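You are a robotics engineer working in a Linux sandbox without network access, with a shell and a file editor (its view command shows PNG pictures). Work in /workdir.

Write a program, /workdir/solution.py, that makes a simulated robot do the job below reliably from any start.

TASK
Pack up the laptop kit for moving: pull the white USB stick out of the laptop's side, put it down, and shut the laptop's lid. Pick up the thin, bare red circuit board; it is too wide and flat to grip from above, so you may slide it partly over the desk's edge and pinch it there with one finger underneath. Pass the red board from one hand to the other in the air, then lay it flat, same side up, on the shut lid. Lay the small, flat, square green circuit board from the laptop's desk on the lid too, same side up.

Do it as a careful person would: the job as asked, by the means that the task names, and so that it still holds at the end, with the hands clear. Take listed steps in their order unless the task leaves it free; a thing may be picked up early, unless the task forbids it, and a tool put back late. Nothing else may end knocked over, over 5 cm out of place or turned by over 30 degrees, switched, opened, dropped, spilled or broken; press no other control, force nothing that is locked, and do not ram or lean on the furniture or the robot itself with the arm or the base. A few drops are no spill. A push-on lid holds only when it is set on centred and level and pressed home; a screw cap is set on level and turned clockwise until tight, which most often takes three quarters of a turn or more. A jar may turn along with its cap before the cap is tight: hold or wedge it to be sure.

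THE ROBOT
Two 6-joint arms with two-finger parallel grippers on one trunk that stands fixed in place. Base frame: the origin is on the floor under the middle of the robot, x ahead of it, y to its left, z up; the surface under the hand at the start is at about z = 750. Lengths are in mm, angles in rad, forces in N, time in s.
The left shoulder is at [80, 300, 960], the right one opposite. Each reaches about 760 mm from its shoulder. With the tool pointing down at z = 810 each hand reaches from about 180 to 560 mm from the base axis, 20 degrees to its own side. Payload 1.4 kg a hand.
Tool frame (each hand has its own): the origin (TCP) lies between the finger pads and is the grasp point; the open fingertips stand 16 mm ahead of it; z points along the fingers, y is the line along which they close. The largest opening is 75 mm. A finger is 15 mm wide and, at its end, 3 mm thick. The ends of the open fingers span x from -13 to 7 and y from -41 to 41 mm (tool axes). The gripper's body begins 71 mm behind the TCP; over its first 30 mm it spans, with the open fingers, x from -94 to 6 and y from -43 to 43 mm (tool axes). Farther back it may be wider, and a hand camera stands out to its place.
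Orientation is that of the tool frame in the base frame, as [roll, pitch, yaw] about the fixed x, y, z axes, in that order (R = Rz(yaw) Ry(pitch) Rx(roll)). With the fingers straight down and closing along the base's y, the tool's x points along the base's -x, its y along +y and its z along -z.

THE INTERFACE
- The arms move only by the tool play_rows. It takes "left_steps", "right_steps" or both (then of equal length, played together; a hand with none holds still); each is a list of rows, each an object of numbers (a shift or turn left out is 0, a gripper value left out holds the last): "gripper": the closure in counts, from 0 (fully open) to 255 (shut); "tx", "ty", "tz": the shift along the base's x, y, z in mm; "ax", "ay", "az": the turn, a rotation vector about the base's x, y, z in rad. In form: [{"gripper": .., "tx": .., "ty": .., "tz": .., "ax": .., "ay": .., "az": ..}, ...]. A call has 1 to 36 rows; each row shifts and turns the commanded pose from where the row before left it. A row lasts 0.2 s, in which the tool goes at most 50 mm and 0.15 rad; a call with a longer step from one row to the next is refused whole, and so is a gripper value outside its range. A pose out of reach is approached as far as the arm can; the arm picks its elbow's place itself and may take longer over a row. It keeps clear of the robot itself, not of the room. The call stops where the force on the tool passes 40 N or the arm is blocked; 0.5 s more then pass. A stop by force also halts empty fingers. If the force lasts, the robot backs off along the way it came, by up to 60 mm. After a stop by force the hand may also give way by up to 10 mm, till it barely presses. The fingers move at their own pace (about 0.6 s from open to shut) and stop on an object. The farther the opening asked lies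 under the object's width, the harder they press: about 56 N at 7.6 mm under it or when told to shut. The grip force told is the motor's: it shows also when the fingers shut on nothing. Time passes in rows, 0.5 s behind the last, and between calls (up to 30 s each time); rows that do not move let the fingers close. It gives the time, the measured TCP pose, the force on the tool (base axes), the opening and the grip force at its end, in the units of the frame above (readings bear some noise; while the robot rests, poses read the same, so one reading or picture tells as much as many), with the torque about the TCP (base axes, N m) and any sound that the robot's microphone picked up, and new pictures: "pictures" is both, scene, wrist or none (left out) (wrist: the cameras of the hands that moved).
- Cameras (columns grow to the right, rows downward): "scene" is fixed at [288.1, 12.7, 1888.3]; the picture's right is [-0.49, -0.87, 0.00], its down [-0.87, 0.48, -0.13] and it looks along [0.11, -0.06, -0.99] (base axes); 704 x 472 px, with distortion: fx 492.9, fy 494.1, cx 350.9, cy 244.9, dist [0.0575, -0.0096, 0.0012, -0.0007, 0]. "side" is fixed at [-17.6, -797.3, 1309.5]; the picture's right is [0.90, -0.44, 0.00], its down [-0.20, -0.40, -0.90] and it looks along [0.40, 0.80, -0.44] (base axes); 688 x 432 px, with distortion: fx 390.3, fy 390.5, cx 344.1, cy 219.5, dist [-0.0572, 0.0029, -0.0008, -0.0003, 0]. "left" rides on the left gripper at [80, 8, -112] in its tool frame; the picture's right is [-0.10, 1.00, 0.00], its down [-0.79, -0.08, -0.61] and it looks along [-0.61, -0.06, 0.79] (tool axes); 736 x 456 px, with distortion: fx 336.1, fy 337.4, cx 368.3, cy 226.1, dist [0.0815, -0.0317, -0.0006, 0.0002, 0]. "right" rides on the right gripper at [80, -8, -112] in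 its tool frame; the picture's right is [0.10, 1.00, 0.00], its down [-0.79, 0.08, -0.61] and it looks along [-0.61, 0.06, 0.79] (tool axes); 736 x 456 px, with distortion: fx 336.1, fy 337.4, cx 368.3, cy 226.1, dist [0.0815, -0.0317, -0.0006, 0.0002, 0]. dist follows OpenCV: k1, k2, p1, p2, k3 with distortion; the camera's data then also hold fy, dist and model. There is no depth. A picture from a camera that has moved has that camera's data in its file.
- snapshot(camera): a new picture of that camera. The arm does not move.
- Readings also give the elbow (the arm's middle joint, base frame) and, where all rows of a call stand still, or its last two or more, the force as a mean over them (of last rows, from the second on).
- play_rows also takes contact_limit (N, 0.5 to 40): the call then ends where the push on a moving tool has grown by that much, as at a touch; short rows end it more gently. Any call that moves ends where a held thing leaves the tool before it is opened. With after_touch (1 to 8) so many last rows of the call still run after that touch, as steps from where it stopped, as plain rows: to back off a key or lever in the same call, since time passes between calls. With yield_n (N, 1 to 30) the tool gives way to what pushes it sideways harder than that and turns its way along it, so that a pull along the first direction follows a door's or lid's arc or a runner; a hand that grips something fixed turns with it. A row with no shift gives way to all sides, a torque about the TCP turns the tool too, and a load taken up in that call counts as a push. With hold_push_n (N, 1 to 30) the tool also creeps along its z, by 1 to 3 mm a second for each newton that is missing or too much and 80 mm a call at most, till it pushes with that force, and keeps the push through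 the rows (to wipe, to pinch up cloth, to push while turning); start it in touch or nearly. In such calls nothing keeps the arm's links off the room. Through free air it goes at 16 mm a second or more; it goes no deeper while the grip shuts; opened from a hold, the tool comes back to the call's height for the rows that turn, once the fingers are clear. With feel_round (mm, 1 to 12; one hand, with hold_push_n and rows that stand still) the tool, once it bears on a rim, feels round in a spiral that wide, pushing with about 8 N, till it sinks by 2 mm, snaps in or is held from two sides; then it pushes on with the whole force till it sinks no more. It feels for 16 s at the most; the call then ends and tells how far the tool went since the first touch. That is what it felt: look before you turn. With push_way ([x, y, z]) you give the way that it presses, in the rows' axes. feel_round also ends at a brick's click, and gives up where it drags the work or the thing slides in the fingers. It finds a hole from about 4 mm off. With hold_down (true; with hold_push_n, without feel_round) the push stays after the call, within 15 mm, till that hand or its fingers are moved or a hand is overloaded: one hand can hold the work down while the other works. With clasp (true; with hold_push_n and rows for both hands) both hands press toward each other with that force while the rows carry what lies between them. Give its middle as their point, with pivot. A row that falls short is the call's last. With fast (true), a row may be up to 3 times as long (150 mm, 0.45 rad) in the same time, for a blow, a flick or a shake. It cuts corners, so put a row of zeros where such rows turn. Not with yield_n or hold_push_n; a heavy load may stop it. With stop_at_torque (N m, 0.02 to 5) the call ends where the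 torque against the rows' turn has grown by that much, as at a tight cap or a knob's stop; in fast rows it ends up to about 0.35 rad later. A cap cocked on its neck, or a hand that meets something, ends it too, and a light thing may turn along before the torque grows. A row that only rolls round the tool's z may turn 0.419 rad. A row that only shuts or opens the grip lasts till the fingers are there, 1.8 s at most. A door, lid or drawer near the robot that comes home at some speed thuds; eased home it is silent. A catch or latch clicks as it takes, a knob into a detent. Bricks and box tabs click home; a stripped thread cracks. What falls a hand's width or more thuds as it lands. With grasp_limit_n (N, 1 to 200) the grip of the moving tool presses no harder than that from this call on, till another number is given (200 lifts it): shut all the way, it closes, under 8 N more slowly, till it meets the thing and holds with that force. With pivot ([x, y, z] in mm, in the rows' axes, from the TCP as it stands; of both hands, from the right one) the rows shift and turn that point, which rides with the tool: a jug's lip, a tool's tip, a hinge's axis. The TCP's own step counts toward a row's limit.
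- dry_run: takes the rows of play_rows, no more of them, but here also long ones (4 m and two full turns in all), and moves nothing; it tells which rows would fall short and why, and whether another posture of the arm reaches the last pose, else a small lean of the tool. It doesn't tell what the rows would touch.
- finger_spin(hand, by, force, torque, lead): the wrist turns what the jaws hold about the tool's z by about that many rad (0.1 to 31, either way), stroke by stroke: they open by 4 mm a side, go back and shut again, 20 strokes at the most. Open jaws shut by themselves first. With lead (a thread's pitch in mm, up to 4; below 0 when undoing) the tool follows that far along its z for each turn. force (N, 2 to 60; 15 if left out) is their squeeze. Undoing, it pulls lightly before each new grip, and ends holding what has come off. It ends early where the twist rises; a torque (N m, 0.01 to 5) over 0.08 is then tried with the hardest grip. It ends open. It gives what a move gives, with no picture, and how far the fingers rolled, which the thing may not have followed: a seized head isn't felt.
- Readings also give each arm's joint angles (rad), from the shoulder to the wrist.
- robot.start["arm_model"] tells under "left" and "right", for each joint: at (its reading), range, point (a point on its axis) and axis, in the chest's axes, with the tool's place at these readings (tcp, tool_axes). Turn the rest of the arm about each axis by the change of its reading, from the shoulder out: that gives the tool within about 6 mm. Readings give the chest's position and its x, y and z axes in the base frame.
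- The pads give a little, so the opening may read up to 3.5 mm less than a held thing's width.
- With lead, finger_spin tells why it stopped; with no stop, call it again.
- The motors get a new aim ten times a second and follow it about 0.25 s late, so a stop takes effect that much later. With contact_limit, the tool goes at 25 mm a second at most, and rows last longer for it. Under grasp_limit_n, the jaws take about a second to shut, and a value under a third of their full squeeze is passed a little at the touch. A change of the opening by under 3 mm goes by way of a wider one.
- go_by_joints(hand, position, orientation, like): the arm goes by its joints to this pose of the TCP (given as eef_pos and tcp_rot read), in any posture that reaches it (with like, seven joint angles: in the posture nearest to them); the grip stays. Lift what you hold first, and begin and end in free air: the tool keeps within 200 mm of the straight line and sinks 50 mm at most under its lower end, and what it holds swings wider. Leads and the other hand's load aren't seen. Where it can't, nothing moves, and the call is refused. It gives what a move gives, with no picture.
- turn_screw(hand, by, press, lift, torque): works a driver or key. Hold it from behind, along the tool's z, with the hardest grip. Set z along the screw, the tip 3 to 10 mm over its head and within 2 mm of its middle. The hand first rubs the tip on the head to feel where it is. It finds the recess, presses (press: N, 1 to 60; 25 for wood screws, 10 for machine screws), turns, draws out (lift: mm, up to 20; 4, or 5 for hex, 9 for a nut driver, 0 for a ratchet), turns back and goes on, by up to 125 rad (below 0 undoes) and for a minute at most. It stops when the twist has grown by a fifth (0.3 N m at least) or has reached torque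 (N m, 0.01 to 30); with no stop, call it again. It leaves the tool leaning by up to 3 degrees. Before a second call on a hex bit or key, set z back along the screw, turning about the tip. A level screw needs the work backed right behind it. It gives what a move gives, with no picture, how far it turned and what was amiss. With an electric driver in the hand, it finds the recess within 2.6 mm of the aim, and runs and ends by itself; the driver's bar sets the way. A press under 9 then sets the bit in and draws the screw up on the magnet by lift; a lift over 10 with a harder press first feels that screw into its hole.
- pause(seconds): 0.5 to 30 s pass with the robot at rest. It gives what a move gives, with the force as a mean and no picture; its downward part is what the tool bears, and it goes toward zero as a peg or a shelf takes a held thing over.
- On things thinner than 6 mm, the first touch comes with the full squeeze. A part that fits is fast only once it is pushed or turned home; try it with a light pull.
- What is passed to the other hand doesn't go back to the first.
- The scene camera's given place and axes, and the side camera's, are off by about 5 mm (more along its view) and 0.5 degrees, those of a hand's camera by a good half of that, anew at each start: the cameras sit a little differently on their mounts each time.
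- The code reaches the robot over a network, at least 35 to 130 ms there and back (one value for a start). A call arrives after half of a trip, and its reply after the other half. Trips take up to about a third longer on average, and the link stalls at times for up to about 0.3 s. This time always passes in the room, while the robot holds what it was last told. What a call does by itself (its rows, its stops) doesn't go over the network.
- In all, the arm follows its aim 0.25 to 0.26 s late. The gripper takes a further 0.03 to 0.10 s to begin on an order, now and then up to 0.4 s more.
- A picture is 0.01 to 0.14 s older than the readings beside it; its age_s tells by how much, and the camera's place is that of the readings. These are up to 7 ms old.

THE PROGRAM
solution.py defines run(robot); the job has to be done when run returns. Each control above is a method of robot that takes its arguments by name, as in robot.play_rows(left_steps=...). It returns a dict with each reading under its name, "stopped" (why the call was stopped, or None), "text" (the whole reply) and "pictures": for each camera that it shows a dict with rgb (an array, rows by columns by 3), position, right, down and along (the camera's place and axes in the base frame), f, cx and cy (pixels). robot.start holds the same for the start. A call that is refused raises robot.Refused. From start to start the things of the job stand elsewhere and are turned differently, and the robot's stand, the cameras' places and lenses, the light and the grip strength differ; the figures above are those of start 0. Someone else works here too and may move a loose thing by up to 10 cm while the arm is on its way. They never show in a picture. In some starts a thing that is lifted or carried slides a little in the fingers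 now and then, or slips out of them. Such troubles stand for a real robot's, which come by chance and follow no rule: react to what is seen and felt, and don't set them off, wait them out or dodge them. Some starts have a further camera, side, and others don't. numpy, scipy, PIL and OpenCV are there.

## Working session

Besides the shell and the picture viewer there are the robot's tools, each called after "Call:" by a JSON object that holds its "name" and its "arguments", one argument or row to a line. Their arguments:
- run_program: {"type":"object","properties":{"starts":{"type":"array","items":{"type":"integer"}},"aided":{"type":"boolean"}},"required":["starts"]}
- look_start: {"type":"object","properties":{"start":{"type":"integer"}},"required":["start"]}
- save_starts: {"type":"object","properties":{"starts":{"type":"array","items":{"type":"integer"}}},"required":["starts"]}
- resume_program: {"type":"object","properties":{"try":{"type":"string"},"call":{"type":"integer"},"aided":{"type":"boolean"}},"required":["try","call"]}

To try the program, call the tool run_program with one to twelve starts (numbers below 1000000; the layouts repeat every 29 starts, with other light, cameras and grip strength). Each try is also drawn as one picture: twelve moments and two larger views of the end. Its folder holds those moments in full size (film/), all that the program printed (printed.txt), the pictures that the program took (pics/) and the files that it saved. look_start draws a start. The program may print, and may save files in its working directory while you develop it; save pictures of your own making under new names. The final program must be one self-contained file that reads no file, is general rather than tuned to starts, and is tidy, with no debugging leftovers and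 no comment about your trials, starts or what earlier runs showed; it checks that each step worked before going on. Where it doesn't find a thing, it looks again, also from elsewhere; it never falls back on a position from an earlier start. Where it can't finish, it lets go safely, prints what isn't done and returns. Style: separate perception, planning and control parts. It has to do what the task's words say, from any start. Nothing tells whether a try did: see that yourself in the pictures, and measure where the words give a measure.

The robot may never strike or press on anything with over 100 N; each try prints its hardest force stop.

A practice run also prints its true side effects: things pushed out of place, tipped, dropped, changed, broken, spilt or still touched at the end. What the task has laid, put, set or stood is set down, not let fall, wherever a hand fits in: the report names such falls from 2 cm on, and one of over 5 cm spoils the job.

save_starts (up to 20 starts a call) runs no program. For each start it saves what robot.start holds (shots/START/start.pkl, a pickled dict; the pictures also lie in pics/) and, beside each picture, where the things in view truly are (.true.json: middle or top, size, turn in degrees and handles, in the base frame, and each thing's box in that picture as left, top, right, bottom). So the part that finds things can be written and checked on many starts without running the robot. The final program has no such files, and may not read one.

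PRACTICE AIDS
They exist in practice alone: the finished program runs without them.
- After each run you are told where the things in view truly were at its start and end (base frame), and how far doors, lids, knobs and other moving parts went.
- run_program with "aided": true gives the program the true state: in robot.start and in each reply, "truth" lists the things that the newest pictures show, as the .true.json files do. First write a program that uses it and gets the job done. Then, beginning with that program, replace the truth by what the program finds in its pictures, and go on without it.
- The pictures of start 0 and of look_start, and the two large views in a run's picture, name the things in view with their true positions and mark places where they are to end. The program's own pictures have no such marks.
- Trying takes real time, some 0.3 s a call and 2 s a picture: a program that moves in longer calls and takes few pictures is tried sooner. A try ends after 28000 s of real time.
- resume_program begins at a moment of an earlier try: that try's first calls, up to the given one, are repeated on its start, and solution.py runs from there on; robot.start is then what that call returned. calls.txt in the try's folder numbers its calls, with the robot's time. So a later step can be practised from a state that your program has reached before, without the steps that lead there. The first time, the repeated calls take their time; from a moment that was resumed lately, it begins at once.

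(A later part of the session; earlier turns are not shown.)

View /workdir/v/moved.png

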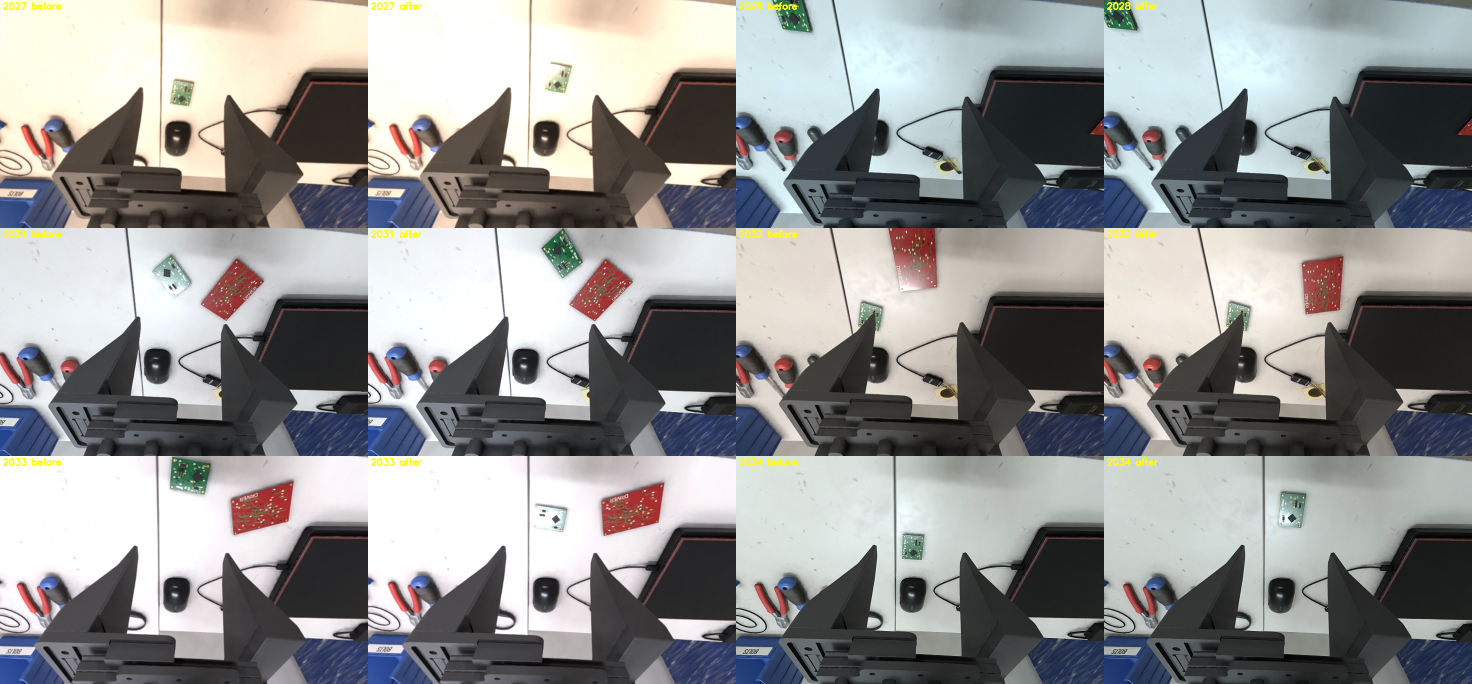

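Call:
{"name": "run_program", "arguments": {
  "starts": [2037,2038,2039,2040,2041,2042,2043,2044,2045]
}}

```text
start 2037: the program ran to its end; ended at 298 s after 159 calls; force stops 0; side effects: none; picture: runs/038_start2037/film.png
truly, at the start (base frame, mm): white usb stick middle [486.0, 199.0, 761.0], turned 3.0 degrees; laptop lid middle [661.0, -2.0, 890.0], turned to 109.0 degrees (shut 0.0, open 109.0); bare circuit board middle [368.0, -294.0, 753.0], turned -31.0 degrees; laptop middle [494.0, -23.0, 761.0], turned 3.0 degrees; control board middle [390.0, -404.0, 755.0], turned 167.0 degrees; phone lead middle [383.0, 341.0, 758.0]; mouse receiver middle [448.0, 178.0, 761.0], turned 3.0 degrees; programmer lead middle [540.0, -316.0, 753.0]; phone lead plug middle [549.0, 425.0, 843.0], turned -28.0 degrees; phone charger middle [549.0, 425.0, 806.0], turned -28.0 degrees; laptop charging plug middle [571.0, 184.0, 761.0], turned 3.0 degrees; plain power strip middle [592.0, 401.0, 764.0], turned -28.0 degrees; upload key middle [574.0, 151.0, 773.0], slid to -0.0 (shut 0.0, open 1.0); mouse middle [590.0, -435.0, 769.0], turned 0.0 degrees; chip programmer middle [635.0, -276.0, 756.0], turned -24.0 degrees; phone lead connector middle [625.0, 248.0, 753.0], turned -59.0 degrees
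truly, at the end (base frame, mm): white usb stick middle [483.0, 239.0, 754.0], turned 3.0 degrees; laptop lid middle [495.0, -12.0, 779.0], turned to -0.0 degrees (shut 0.0, open 109.0); bare circuit board middle [439.0, 85.0, 785.0], turned 3.0 degrees; laptop middle [494.0, -23.0, 761.0], turned 3.0 degrees; control board middle [450.0, -71.0, 787.0], turned -177.0 degrees; phone lead middle [383.0, 341.0, 758.0]; mouse receiver middle [448.0, 178.0, 761.0], turned 3.0 degrees; phone lead plug middle [549.0, 425.0, 843.0], turned -28.0 degrees; phone charger middle [549.0, 425.0, 806.0], turned -28.0 degrees; programmer lead middle [540.0, -316.0, 753.0]; plain power strip middle [592.0, 401.0, 764.0], turned -28.0 degrees; mouse middle [590.0, -435.0, 769.0], turned 0.0 degrees; laptop charging plug middle [571.0, 184.0, 761.0], turned 3.0 degrees; current sensor middle [255.0, 611.0, 754.0], turned 25.0 degrees; red load wire middle [293.0, 645.0, 785.0]; phone lead connector middle [625.0, 248.0, 753.0], turned -59.0 degrees
truly, parts that move: laptop lid turns from 0 (shut) to 109 (open) degrees: 109 at the start, -0 to 109.1 on the way, -0 at the end; upload key slides from 0 (shut) to 1 (open) mm: -0 at the start, -0 to -0 on the way, -0 at the end; laptop power key slides from 0 (shut) to 1 (open) mm: -0 at the start, -0 to -0 on the way, -0 at the end; mouse wheel turns from 0 (shut) to 360 (open) degrees: 0 at the start, 0 to 0 on the way, 0 at the end
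The laptop kit is packed.

start 2038: the program ran to its end; ended at 346 s after 184 calls; force stops 0; side effects: none; picture: runs/038_start2038/film.png
truly, at the start (base frame, mm): white usb stick middle [486.0, 299.0, 761.0], turned 3.0 degrees; laptop lid middle [661.0, 98.0, 890.0], turned to 109.0 degrees (shut 0.0, open 109.0); bare circuit board middle [416.0, -218.0, 753.0], turned 178.0 degrees; laptop middle [494.0, 77.0, 761.0], turned 3.0 degrees; control board middle [326.0, -320.0, 755.0], turned -50.0 degrees; mouse receiver middle [448.0, 278.0, 761.0], turned 3.0 degrees; phone lead middle [383.0, 441.0, 758.0]; programmer lead middle [540.0, -216.0, 753.0]; laptop charging plug middle [571.0, 284.0, 761.0], turned 3.0 degrees; upload key middle [574.0, 251.0, 773.0], slid to -0.0 (shut 0.0, open 1.0); mouse middle [590.0, -335.0, 769.0], turned 0.0 degrees; mouse wheel middle [621.0, -335.0, 773.0], turned to 0.0 degrees (shut 0.0, open 360.0); phone lead connector middle [625.0, 348.0, 753.0], turned -59.0 degrees; phone lead plug middle [549.0, 525.0, 843.0], turned -28.0 degrees; phone charger middle [549.0, 525.0, 806.0], turned -28.0 degrees; chip programmer middle [635.0, -176.0, 756.0], turned -24.0 degrees
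truly, at the end (base frame, mm): white usb stick middle [484.0, 340.0, 754.0], turned 3.0 degrees; laptop lid middle [495.0, 88.0, 779.0], turned to -0.0 degrees (shut 0.0, open 109.0); bare circuit board middle [440.0, 184.0, 785.0], turned -177.0 degrees; laptop middle [494.0, 77.0, 761.0], turned 3.0 degrees; control board middle [450.0, -16.0, 787.0], turned 138.0 degrees; phone lead middle [383.0, 441.0, 758.0]; mouse receiver middle [448.0, 278.0, 761.0], turned 3.0 degrees; laptop charging plug middle [571.0, 284.0, 761.0], turned 3.0 degrees; programmer lead middle [540.0, -216.0, 753.0]; mouse middle [590.0, -335.0, 769.0], turned 0.0 degrees; phone lead plug middle [549.0, 525.0, 843.0], turned -28.0 degrees; phone charger middle [549.0, 525.0, 806.0], turned -28.0 degrees; phone lead connector middle [625.0, 348.0, 753.0], turned -59.0 degrees; plain power strip middle [592.0, 501.0, 764.0], turned -28.0 degrees; chip programmer middle [635.0, -176.0, 756.0], turned -24.0 degrees; laptop charging lead middle [671.0, 386.0, 770.0]
truly, parts that move: laptop lid turns from 0 (shut) to 109 (open) degrees: 109 at the start, -0 to 109.1 on the way, -0 at the end; upload key slides from 0 (shut) to 1 (open) mm: -0 at the start, -0 to -0 on the way, -0 at the end; mouse wheel turns from 0 (shut) to 360 (open) degrees: 0 at the start, 0 to 0 on the way, 0 at the end; laptop power key slides from 0 (shut) to 1 (open) mm: -0 at the start, -0 to -0 on the way, -0 at the end
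Trouble: the green board is not where it should be.
The laptop kit is packed.

start 2039: the program ran to its end; ended at 330 s after 173 calls; force stops 0; side effects: none; picture: runs/038_start2039/film.png
truly, at the start (base frame, mm): white usb stick middle [486.0, 299.0, 761.0], turned 3.0 degrees; laptop lid middle [661.0, 98.0, 890.0], turned to 109.0 degrees (shut 0.0, open 109.0); bare circuit board middle [360.0, -203.0, 753.0], turned 17.0 degrees; laptop middle [494.0, 77.0, 761.0], turned 3.0 degrees; control board middle [349.0, -310.0, 755.0], turned -54.0 degrees; mouse receiver middle [448.0, 278.0, 761.0], turned 3.0 degrees; phone lead middle [383.0, 441.0, 758.0]; programmer lead middle [540.0, -216.0, 753.0]; laptop charging plug middle [571.0, 284.0, 761.0], turned 3.0 degrees; upload key middle [574.0, 251.0, 773.0], slid to -0.0 (shut 0.0, open 1.0); mouse middle [590.0, -335.0, 769.0], turned 0.0 degrees; mouse wheel middle [621.0, -335.0, 773.0], turned to 0.0 degrees (shut 0.0, open 360.0); phone lead connector middle [625.0, 348.0, 753.0], turned -59.0 degrees; phone lead plug middle [549.0, 525.0, 843.0], turned -28.0 degrees; phone charger middle [549.0, 525.0, 806.0], turned -28.0 degrees; chip programmer middle [635.0, -176.0, 756.0], turned -24.0 degrees
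truly, at the end (base frame, mm): white usb stick middle [483.0, 340.0, 754.0], turned 3.0 degrees; laptop lid middle [495.0, 88.0, 779.0], turned to -0.0 degrees (shut 0.0, open 109.0); bare circuit board middle [472.0, 140.0, 785.0], turned 3.0 degrees; laptop middle [494.0, 77.0, 761.0], turned 3.0 degrees; control board middle [451.0, 27.0, 787.0], turned 93.0 degrees; phone lead middle [383.0, 441.0, 758.0]; mouse receiver middle [448.0, 278.0, 761.0], turned 3.0 degrees; laptop charging plug middle [571.0, 284.0, 761.0], turned 3.0 degrees; programmer lead middle [540.0, -216.0, 753.0]; mouse middle [590.0, -335.0, 769.0], turned 0.0 degrees; phone lead plug middle [549.0, 525.0, 843.0], turned -28.0 degrees; phone charger middle [549.0, 525.0, 806.0], turned -28.0 degrees; phone lead connector middle [625.0, 348.0, 753.0], turned -59.0 degrees; plain power strip middle [592.0, 501.0, 764.0], turned -28.0 degrees; laptop charging lead middle [671.0, 386.0, 770.0]; chip programmer middle [635.0, -176.0, 756.0], turned -24.0 degrees
truly, parts that move: laptop lid turns from 0 (shut) to 109 (open) degrees: 109 at the start, -0 to 109.1 on the way, -0 at the end; upload key slides from 0 (shut) to 1 (open) mm: -0 at the start, -0 to -0 on the way, -0 at the end; mouse wheel turns from 0 (shut) to 360 (open) degrees: 0 at the start, 0 to 0 on the way, 0 at the end; laptop power key slides from 0 (shut) to 1 (open) mm: -0 at the start, -0 to -0 on the way, -0 at the end
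Trouble: the green board is not where it should be.
The laptop kit is packed.

start 2040: the program ran to its end; ended at 326 s after 174 calls; force stops 0; side effects: none; picture: runs/038_start2040/film.png
truly, at the start (base frame, mm): white usb stick middle [436.0, 199.0, 761.0], turned 3.0 degrees; laptop lid middle [611.0, -2.0, 890.0], turned to 109.0 degrees (shut 0.0, open 109.0); bare circuit board middle [347.0, -344.0, 753.0], turned -5.0 degrees; laptop middle [444.0, -23.0, 761.0], turned 3.0 degrees; control board middle [364.0, -447.0, 755.0], turned -87.0 degrees; phone lead middle [333.0, 341.0, 758.0]; programmer lead middle [490.0, -316.0, 753.0]; mouse receiver middle [398.0, 178.0, 761.0], turned 3.0 degrees; phone charger middle [499.0, 425.0, 806.0], turned -28.0 degrees; laptop charging plug middle [521.0, 184.0, 761.0], turned 3.0 degrees; plain power strip middle [542.0, 401.0, 764.0], turned -28.0 degrees; upload key middle [524.0, 151.0, 773.0], slid to -0.0 (shut 0.0, open 1.0); phone lead connector middle [575.0, 248.0, 753.0], turned -59.0 degrees; laptop power key middle [543.0, -164.0, 773.0], slid to -0.0 (shut 0.0, open 1.0); chip programmer middle [585.0, -276.0, 756.0], turned -24.0 degrees; mouse middle [540.0, -435.0, 769.0], turned 0.0 degrees
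truly, at the end (base frame, mm): white usb stick middle [430.0, 242.0, 754.0], turned 4.0 degrees; laptop lid middle [445.0, -11.0, 779.0], turned to -0.0 degrees (shut 0.0, open 109.0); bare circuit board middle [390.0, 41.0, 785.0], turned 3.0 degrees; laptop middle [444.0, -22.0, 761.0], turned 3.0 degrees; control board middle [431.0, -72.0, 787.0], turned 93.0 degrees; phone lead middle [333.0, 341.0, 758.0]; phone lead plug middle [499.0, 425.0, 843.0], turned -28.0 degrees; phone charger middle [499.0, 425.0, 806.0], turned -28.0 degrees; programmer lead middle [490.0, -315.0, 753.0]; mouse receiver middle [398.0, 179.0, 761.0], turned 3.0 degrees; plain power strip middle [542.0, 401.0, 764.0], turned -28.0 degrees; mouse middle [540.0, -435.0, 769.0], turned 0.0 degrees; laptop charging plug middle [521.0, 185.0, 761.0], turned 3.0 degrees; phone lead connector middle [575.0, 248.0, 753.0], turned -59.0 degrees; chip programmer middle [585.0, -276.0, 756.0], turned -24.0 degrees; laptop mains plug middle [619.0, 364.0, 803.0], turned -28.0 degrees
truly, parts that move: laptop lid turns from 0 (shut) to 109 (open) degrees: 109 at the start, -0 to 109.1 on the way, -0 at the end; upload key slides from 0 (shut) to 1 (open) mm: -0 at the start, -0 to -0 on the way, -0 at the end; laptop power key slides from 0 (shut) to 1 (open) mm: -0 at the start, -0 to -0 on the way, -0 at the end; mouse wheel turns from 0 (shut) to 360 (open) degrees: 0 at the start, 0 to 0 on the way, 0 at the end
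The laptop kit is packed.

start 2041: the program ran to its end; ended at 308 s after 161 calls; force stops 0; side effects: none; picture: runs/038_start2041/film.png
truly, at the start (base frame, mm): white usb stick middle [486.0, 199.0, 761.0], turned 3.0 degrees; laptop lid middle [661.0, -2.0, 890.0], turned to 109.0 degrees (shut 0.0, open 109.0); bare circuit board middle [309.0, -332.0, 753.0], turned 113.0 degrees; laptop middle [494.0, -23.0, 761.0], turned 3.0 degrees; control board middle [409.0, -365.0, 755.0], turned -81.0 degrees; phone lead middle [383.0, 341.0, 758.0]; mouse receiver middle [448.0, 178.0, 761.0], turned 3.0 degrees; programmer lead middle [540.0, -316.0, 753.0]; phone lead plug middle [549.0, 425.0, 843.0], turned -28.0 degrees; phone charger middle [549.0, 425.0, 806.0], turned -28.0 degrees; laptop charging plug middle [571.0, 184.0, 761.0], turned 3.0 degrees; plain power strip middle [592.0, 401.0, 764.0], turned -28.0 degrees; mouse middle [590.0, -435.0, 769.0], turned 0.0 degrees; upload key middle [574.0, 151.0, 773.0], slid to -0.0 (shut 0.0, open 1.0); laptop power key middle [593.0, -164.0, 773.0], slid to -0.0 (shut 0.0, open 1.0); chip programmer middle [635.0, -276.0, 756.0], turned -24.0 degrees
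truly, at the end (base frame, mm): white usb stick middle [482.0, 239.0, 754.0], turned 4.0 degrees; laptop lid middle [495.0, -12.0, 779.0], turned to -0.0 degrees (shut 0.0, open 109.0); bare circuit board middle [440.0, 82.0, 785.0], turned -132.0 degrees; laptop middle [494.0, -23.0, 761.0], turned 3.0 degrees; control board middle [447.0, -72.0, 787.0], turned 3.0 degrees; phone lead middle [383.0, 341.0, 758.0]; mouse receiver middle [448.0, 178.0, 761.0], turned 3.0 degrees; phone lead plug middle [549.0, 425.0, 843.0], turned -28.0 degrees; phone charger middle [549.0, 425.0, 806.0], turned -28.0 degrees; programmer lead middle [540.0, -316.0, 753.0]; plain power strip middle [592.0, 401.0, 764.0], turned -28.0 degrees; laptop charging plug middle [571.0, 184.0, 761.0], turned 3.0 degrees; mouse middle [590.0, -435.0, 769.0], turned 0.0 degrees; laptop power key middle [593.0, -164.0, 773.0], slid to -0.0 (shut 0.0, open 1.0); phone lead connector middle [625.0, 248.0, 753.0], turned -59.0 degrees; red load wire middle [293.0, 645.0, 785.0]
truly, parts that move: laptop lid turns from 0 (shut) to 109 (open) degrees: 109 at the start, -0 to 109.1 on the way, -0 at the end; upload key slides from 0 (shut) to 1 (open) mm: -0 at the start, -0 to -0 on the way, -0 at the end; laptop power key slides from 0 (shut) to 1 (open) mm: -0 at the start, -0 to -0 on the way, -0 at the end; mouse wheel turns from 0 (shut) to 360 (open) degrees: 0 at the start, 0 to 0 on the way, 0 at the end
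Trouble: the red board is not where it should be.
The laptop kit is packed.

start 2042: the program ran to its end; ended at 329 s after 174 calls; force stops 0; side effects: none; picture: runs/038_start2042/film.png
truly, at the start (base frame, mm): white usb stick middle [486.0, 249.0, 761.0], turned 3.0 degrees; laptop lid middle [661.0, 48.0, 890.0], turned to 109.0 degrees (shut 0.0, open 109.0); bare circuit board middle [316.0, -290.0, 753.0], turned 168.0 degrees; laptop middle [494.0, 27.0, 761.0], turned 3.0 degrees; control board middle [335.0, -402.0, 755.0], turned 76.0 degrees; mouse receiver middle [448.0, 228.0, 761.0], turned 3.0 degrees; phone lead middle [383.0, 391.0, 758.0]; programmer lead middle [540.0, -266.0, 753.0]; laptop charging plug middle [571.0, 234.0, 761.0], turned 3.0 degrees; upload key middle [574.0, 201.0, 773.0], slid to -0.0 (shut 0.0, open 1.0); phone lead plug middle [549.0, 475.0, 843.0], turned -28.0 degrees; mouse middle [590.0, -385.0, 769.0], turned 0.0 degrees; phone charger middle [549.0, 475.0, 806.0], turned -28.0 degrees; phone lead connector middle [625.0, 298.0, 753.0], turned -59.0 degrees; plain power strip middle [592.0, 451.0, 764.0], turned -28.0 degrees; chip programmer middle [635.0, -226.0, 756.0], turned -24.0 degrees
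truly, at the end (base frame, mm): white usb stick middle [484.0, 288.0, 754.0], turned 4.0 degrees; laptop lid middle [495.0, 38.0, 779.0], turned to -0.0 degrees (shut 0.0, open 109.0); bare circuit board middle [472.0, 90.0, 785.0], turned -132.0 degrees; laptop middle [494.0, 27.0, 761.0], turned 3.0 degrees; control board middle [453.0, -66.0, 787.0], turned -42.0 degrees; phone lead middle [383.0, 391.0, 758.0]; mouse receiver middle [448.0, 228.0, 761.0], turned 3.0 degrees; programmer lead middle [540.0, -266.0, 753.0]; phone lead plug middle [549.0, 475.0, 843.0], turned -28.0 degrees; phone charger middle [549.0, 475.0, 806.0], turned -28.0 degrees; laptop charging plug middle [571.0, 234.0, 761.0], turned 3.0 degrees; mouse middle [590.0, -385.0, 769.0], turned 0.0 degrees; plain power strip middle [592.0, 451.0, 764.0], turned -28.0 degrees; phone lead connector middle [625.0, 298.0, 753.0], turned -59.0 degrees; chip programmer middle [635.0, -226.0, 756.0], turned -24.0 degrees; laptop charging lead middle [671.0, 336.0, 770.0]
truly, parts that move: laptop lid turns from 0 (shut) to 109 (open) degrees: 109 at the start, -0 to 109.1 on the way, -0 at the end; upload key slides from 0 (shut) to 1 (open) mm: -0 at the start, -0 to -0 on the way, -0 at the end; laptop power key slides from 0 (shut) to 1 (open) mm: -0 at the start, -0 to -0 on the way, -0 at the end
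The laptop kit is packed.

start 2043: the program ran to its end; ended at 312 s after 155 calls; force stops 0; side effects: none; picture: runs/038_start2043/film.png
truly, at the start (base frame, mm): white usb stick middle [486.0, 199.0, 761.0], turned 3.0 degrees; laptop lid middle [661.0, -2.0, 890.0], turned to 109.0 degrees (shut 0.0, open 109.0); bare circuit board middle [372.0, -294.0, 753.0], turned 153.0 degrees; laptop middle [494.0, -23.0, 761.0], turned 3.0 degrees; control board middle [442.0, -444.0, 755.0], turned -132.0 degrees; phone lead middle [383.0, 341.0, 758.0]; mouse receiver middle [448.0, 178.0, 761.0], turned 3.0 degrees; programmer lead middle [540.0, -316.0, 753.0]; laptop charging plug middle [571.0, 184.0, 761.0], turned 3.0 degrees; plain power strip middle [592.0, 401.0, 764.0], turned -28.0 degrees; mouse middle [590.0, -435.0, 769.0], turned 0.0 degrees; phone lead connector middle [625.0, 248.0, 753.0], turned -59.0 degrees; chip programmer middle [635.0, -276.0, 756.0], turned -24.0 degrees; laptop mains plug middle [669.0, 364.0, 803.0], turned -28.0 degrees; laptop charging lead middle [671.0, 286.0, 770.0]; yellow header wire middle [676.0, -211.0, 758.0]
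truly, at the end (base frame, mm): white usb stick middle [480.0, 239.0, 754.0], turned 4.0 degrees; laptop lid middle [495.0, -12.0, 779.0], turned to -0.0 degrees (shut 0.0, open 109.0); bare circuit board middle [442.0, 36.0, 785.0], turned -177.0 degrees; laptop middle [494.0, -23.0, 761.0], turned 3.0 degrees; control board middle [450.0, -73.0, 787.0], turned 3.0 degrees; phone lead middle [383.0, 341.0, 758.0]; mouse receiver middle [448.0, 178.0, 761.0], turned 3.0 degrees; programmer lead middle [540.0, -316.0, 753.0]; phone charger middle [549.0, 425.0, 806.0], turned -28.0 degrees; plain power strip middle [592.0, 401.0, 764.0], turned -28.0 degrees; laptop charging plug middle [571.0, 184.0, 761.0], turned 3.0 degrees; mouse middle [590.0, -435.0, 769.0], turned 0.0 degrees; current sensor middle [255.0, 611.0, 754.0], turned 25.0 degrees; red load wire middle [293.0, 645.0, 785.0]; phone lead connector middle [625.0, 248.0, 753.0], turned -59.0 degrees; chip programmer middle [635.0, -276.0, 756.0], turned -24.0 degrees
truly, parts that move: laptop lid turns from 0 (shut) to 109 (open) degrees: 109 at the start, -0 to 109.1 on the way, -0 at the end; laptop power key slides from 0 (shut) to 1 (open) mm: -0 at the start, -0 to -0 on the way, -0 at the end; upload key slides from 0 (shut) to 1 (open) mm: -0 at the start, -0 to -0 on the way, -0 at the end
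The laptop kit is packed.

start 2044: the program ran to its end; ended at 322 s after 166 calls; force stops 0; side effects: none; picture: runs/038_start2044/film.png
truly, at the start (base frame, mm): white usb stick middle [486.0, 249.0, 761.0], turned 3.0 degrees; laptop lid middle [661.0, 48.0, 890.0], turned to 109.0 degrees (shut 0.0, open 109.0); bare circuit board middle [331.0, -272.0, 753.0], turned -135.0 degrees; laptop middle [494.0, 27.0, 761.0], turned 3.0 degrees; control board middle [298.0, -403.0, 755.0], turned -113.0 degrees; mouse receiver middle [448.0, 228.0, 761.0], turned 3.0 degrees; phone lead middle [383.0, 391.0, 758.0]; programmer lead middle [540.0, -266.0, 753.0]; laptop charging plug middle [571.0, 234.0, 761.0], turned 3.0 degrees; upload key middle [574.0, 201.0, 773.0], slid to -0.0 (shut 0.0, open 1.0); phone lead plug middle [549.0, 475.0, 843.0], turned -28.0 degrees; mouse middle [590.0, -385.0, 769.0], turned 0.0 degrees; phone charger middle [549.0, 475.0, 806.0], turned -28.0 degrees; phone lead connector middle [625.0, 298.0, 753.0], turned -59.0 degrees; mouse wheel middle [621.0, -385.0, 773.0], turned to 0.0 degrees (shut 0.0, open 360.0); plain power strip middle [592.0, 451.0, 764.0], turned -28.0 degrees
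truly, at the end (base frame, mm): white usb stick middle [484.0, 288.0, 754.0], turned 4.0 degrees; laptop lid middle [495.0, 38.0, 779.0], turned to -0.0 degrees (shut 0.0, open 109.0); bare circuit board middle [472.0, 92.0, 785.0], turned -177.0 degrees; laptop middle [494.0, 27.0, 761.0], turned 3.0 degrees; control board middle [455.0, -66.0, 787.0], turned 138.0 degrees; phone lead middle [383.0, 391.0, 758.0]; mouse receiver middle [448.0, 228.0, 761.0], turned 3.0 degrees; programmer lead middle [540.0, -266.0, 753.0]; phone lead plug middle [549.0, 475.0, 843.0], turned -28.0 degrees; phone charger middle [549.0, 475.0, 806.0], turned -28.0 degrees; laptop charging plug middle [571.0, 234.0, 761.0], turned 3.0 degrees; mouse middle [590.0, -385.0, 769.0], turned 0.0 degrees; plain power strip middle [592.0, 451.0, 764.0], turned -28.0 degrees; phone lead connector middle [625.0, 298.0, 753.0], turned -59.0 degrees; chip programmer middle [635.0, -226.0, 756.0], turned -24.0 degrees; laptop charging lead middle [671.0, 336.0, 770.0]
truly, parts that move: laptop lid turns from 0 (shut) to 109 (open) degrees: 109 at the start, -0 to 109.1 on the way, -0 at the end; upload key slides from 0 (shut) to 1 (open) mm: -0 at the start, -0 to -0 on the way, -0 at the end; mouse wheel turns from 0 (shut) to 360 (open) degrees: 0 at the start, 0 to 0 on the way, 0 at the end; laptop power key slides from 0 (shut) to 1 (open) mm: -0 at the start, -0 to -0 on the way, -0 at the end
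The laptop kit is packed.

start 2045: the program ran to its end; ended at 277 s after 144 calls; force stops 0; side effects: none; picture: runs/038_start2045/film.png
truly, at the start (base frame, mm): white usb stick middle [436.0, 249.0, 761.0], turned 3.0 degrees; laptop lid middle [611.0, 48.0, 890.0], turned to 109.0 degrees (shut 0.0, open 109.0); bare circuit board middle [292.0, -363.0, 753.0], turned 169.0 degrees; laptop middle [444.0, 27.0, 761.0], turned 3.0 degrees; control board middle [408.0, -404.0, 755.0], turned 84.0 degrees; mouse receiver middle [398.0, 228.0, 761.0], turned 3.0 degrees; programmer lead middle [490.0, -266.0, 753.0]; phone lead middle [333.0, 391.0, 758.0]; laptop charging plug middle [521.0, 234.0, 761.0], turned 3.0 degrees; upload key middle [524.0, 201.0, 773.0], slid to -0.0 (shut 0.0, open 1.0); mouse middle [540.0, -385.0, 769.0], turned 0.0 degrees; phone lead plug middle [499.0, 475.0, 843.0], turned -28.0 degrees; phone charger middle [499.0, 475.0, 806.0], turned -28.0 degrees; phone lead connector middle [575.0, 298.0, 753.0], turned -59.0 degrees; chip programmer middle [585.0, -226.0, 756.0], turned -24.0 degrees; plain power strip middle [542.0, 451.0, 764.0], turned -28.0 degrees
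truly, at the end (base frame, mm): white usb stick middle [434.0, 289.0, 754.0], turned 4.0 degrees; laptop lid middle [445.0, 38.0, 779.0], turned to -0.0 degrees (shut 0.0, open 109.0); bare circuit board middle [424.0, 91.0, 785.0], turned -176.0 degrees; laptop middle [444.0, 27.0, 761.0], turned 3.0 degrees; control board middle [404.0, -22.0, 787.0], turned 3.0 degrees; phone lead middle [333.0, 391.0, 758.0]; mouse receiver middle [398.0, 228.0, 761.0], turned 3.0 degrees; programmer lead middle [490.0, -266.0, 753.0]; phone charger middle [499.0, 475.0, 806.0], turned -28.0 degrees; laptop charging plug middle [521.0, 234.0, 761.0], turned 3.0 degrees; mouse middle [540.0, -385.0, 769.0], turned 0.0 degrees; mouse wheel middle [571.0, -385.0, 773.0], turned to 0.0 degrees (shut 0.0, open 360.0); plain power strip middle [542.0, 451.0, 764.0], turned -28.0 degrees; phone lead connector middle [575.0, 298.0, 753.0], turned -59.0 degrees; chip programmer middle [585.0, -226.0, 756.0], turned -24.0 degrees; laptop charging lead middle [621.0, 336.0, 770.0]
truly, parts that move: laptop lid turns from 0 (shut) to 109 (open) degrees: 109 at the start, -0 to 109.1 on the way, -0 at the end; upload key slides from 0 (shut) to 1 (open) mm: -0 at the start, -0 to -0 on the way, -0 at the end; laptop power key slides from 0 (shut) to 1 (open) mm: -0 at the start, -0 to -0 on the way, -0 at the end; mouse wheel turns from 0 (shut) to 360 (open) degrees: 0 at the start, 0 to 0 on the way, 0 at the end
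The laptop kit is packed.
```

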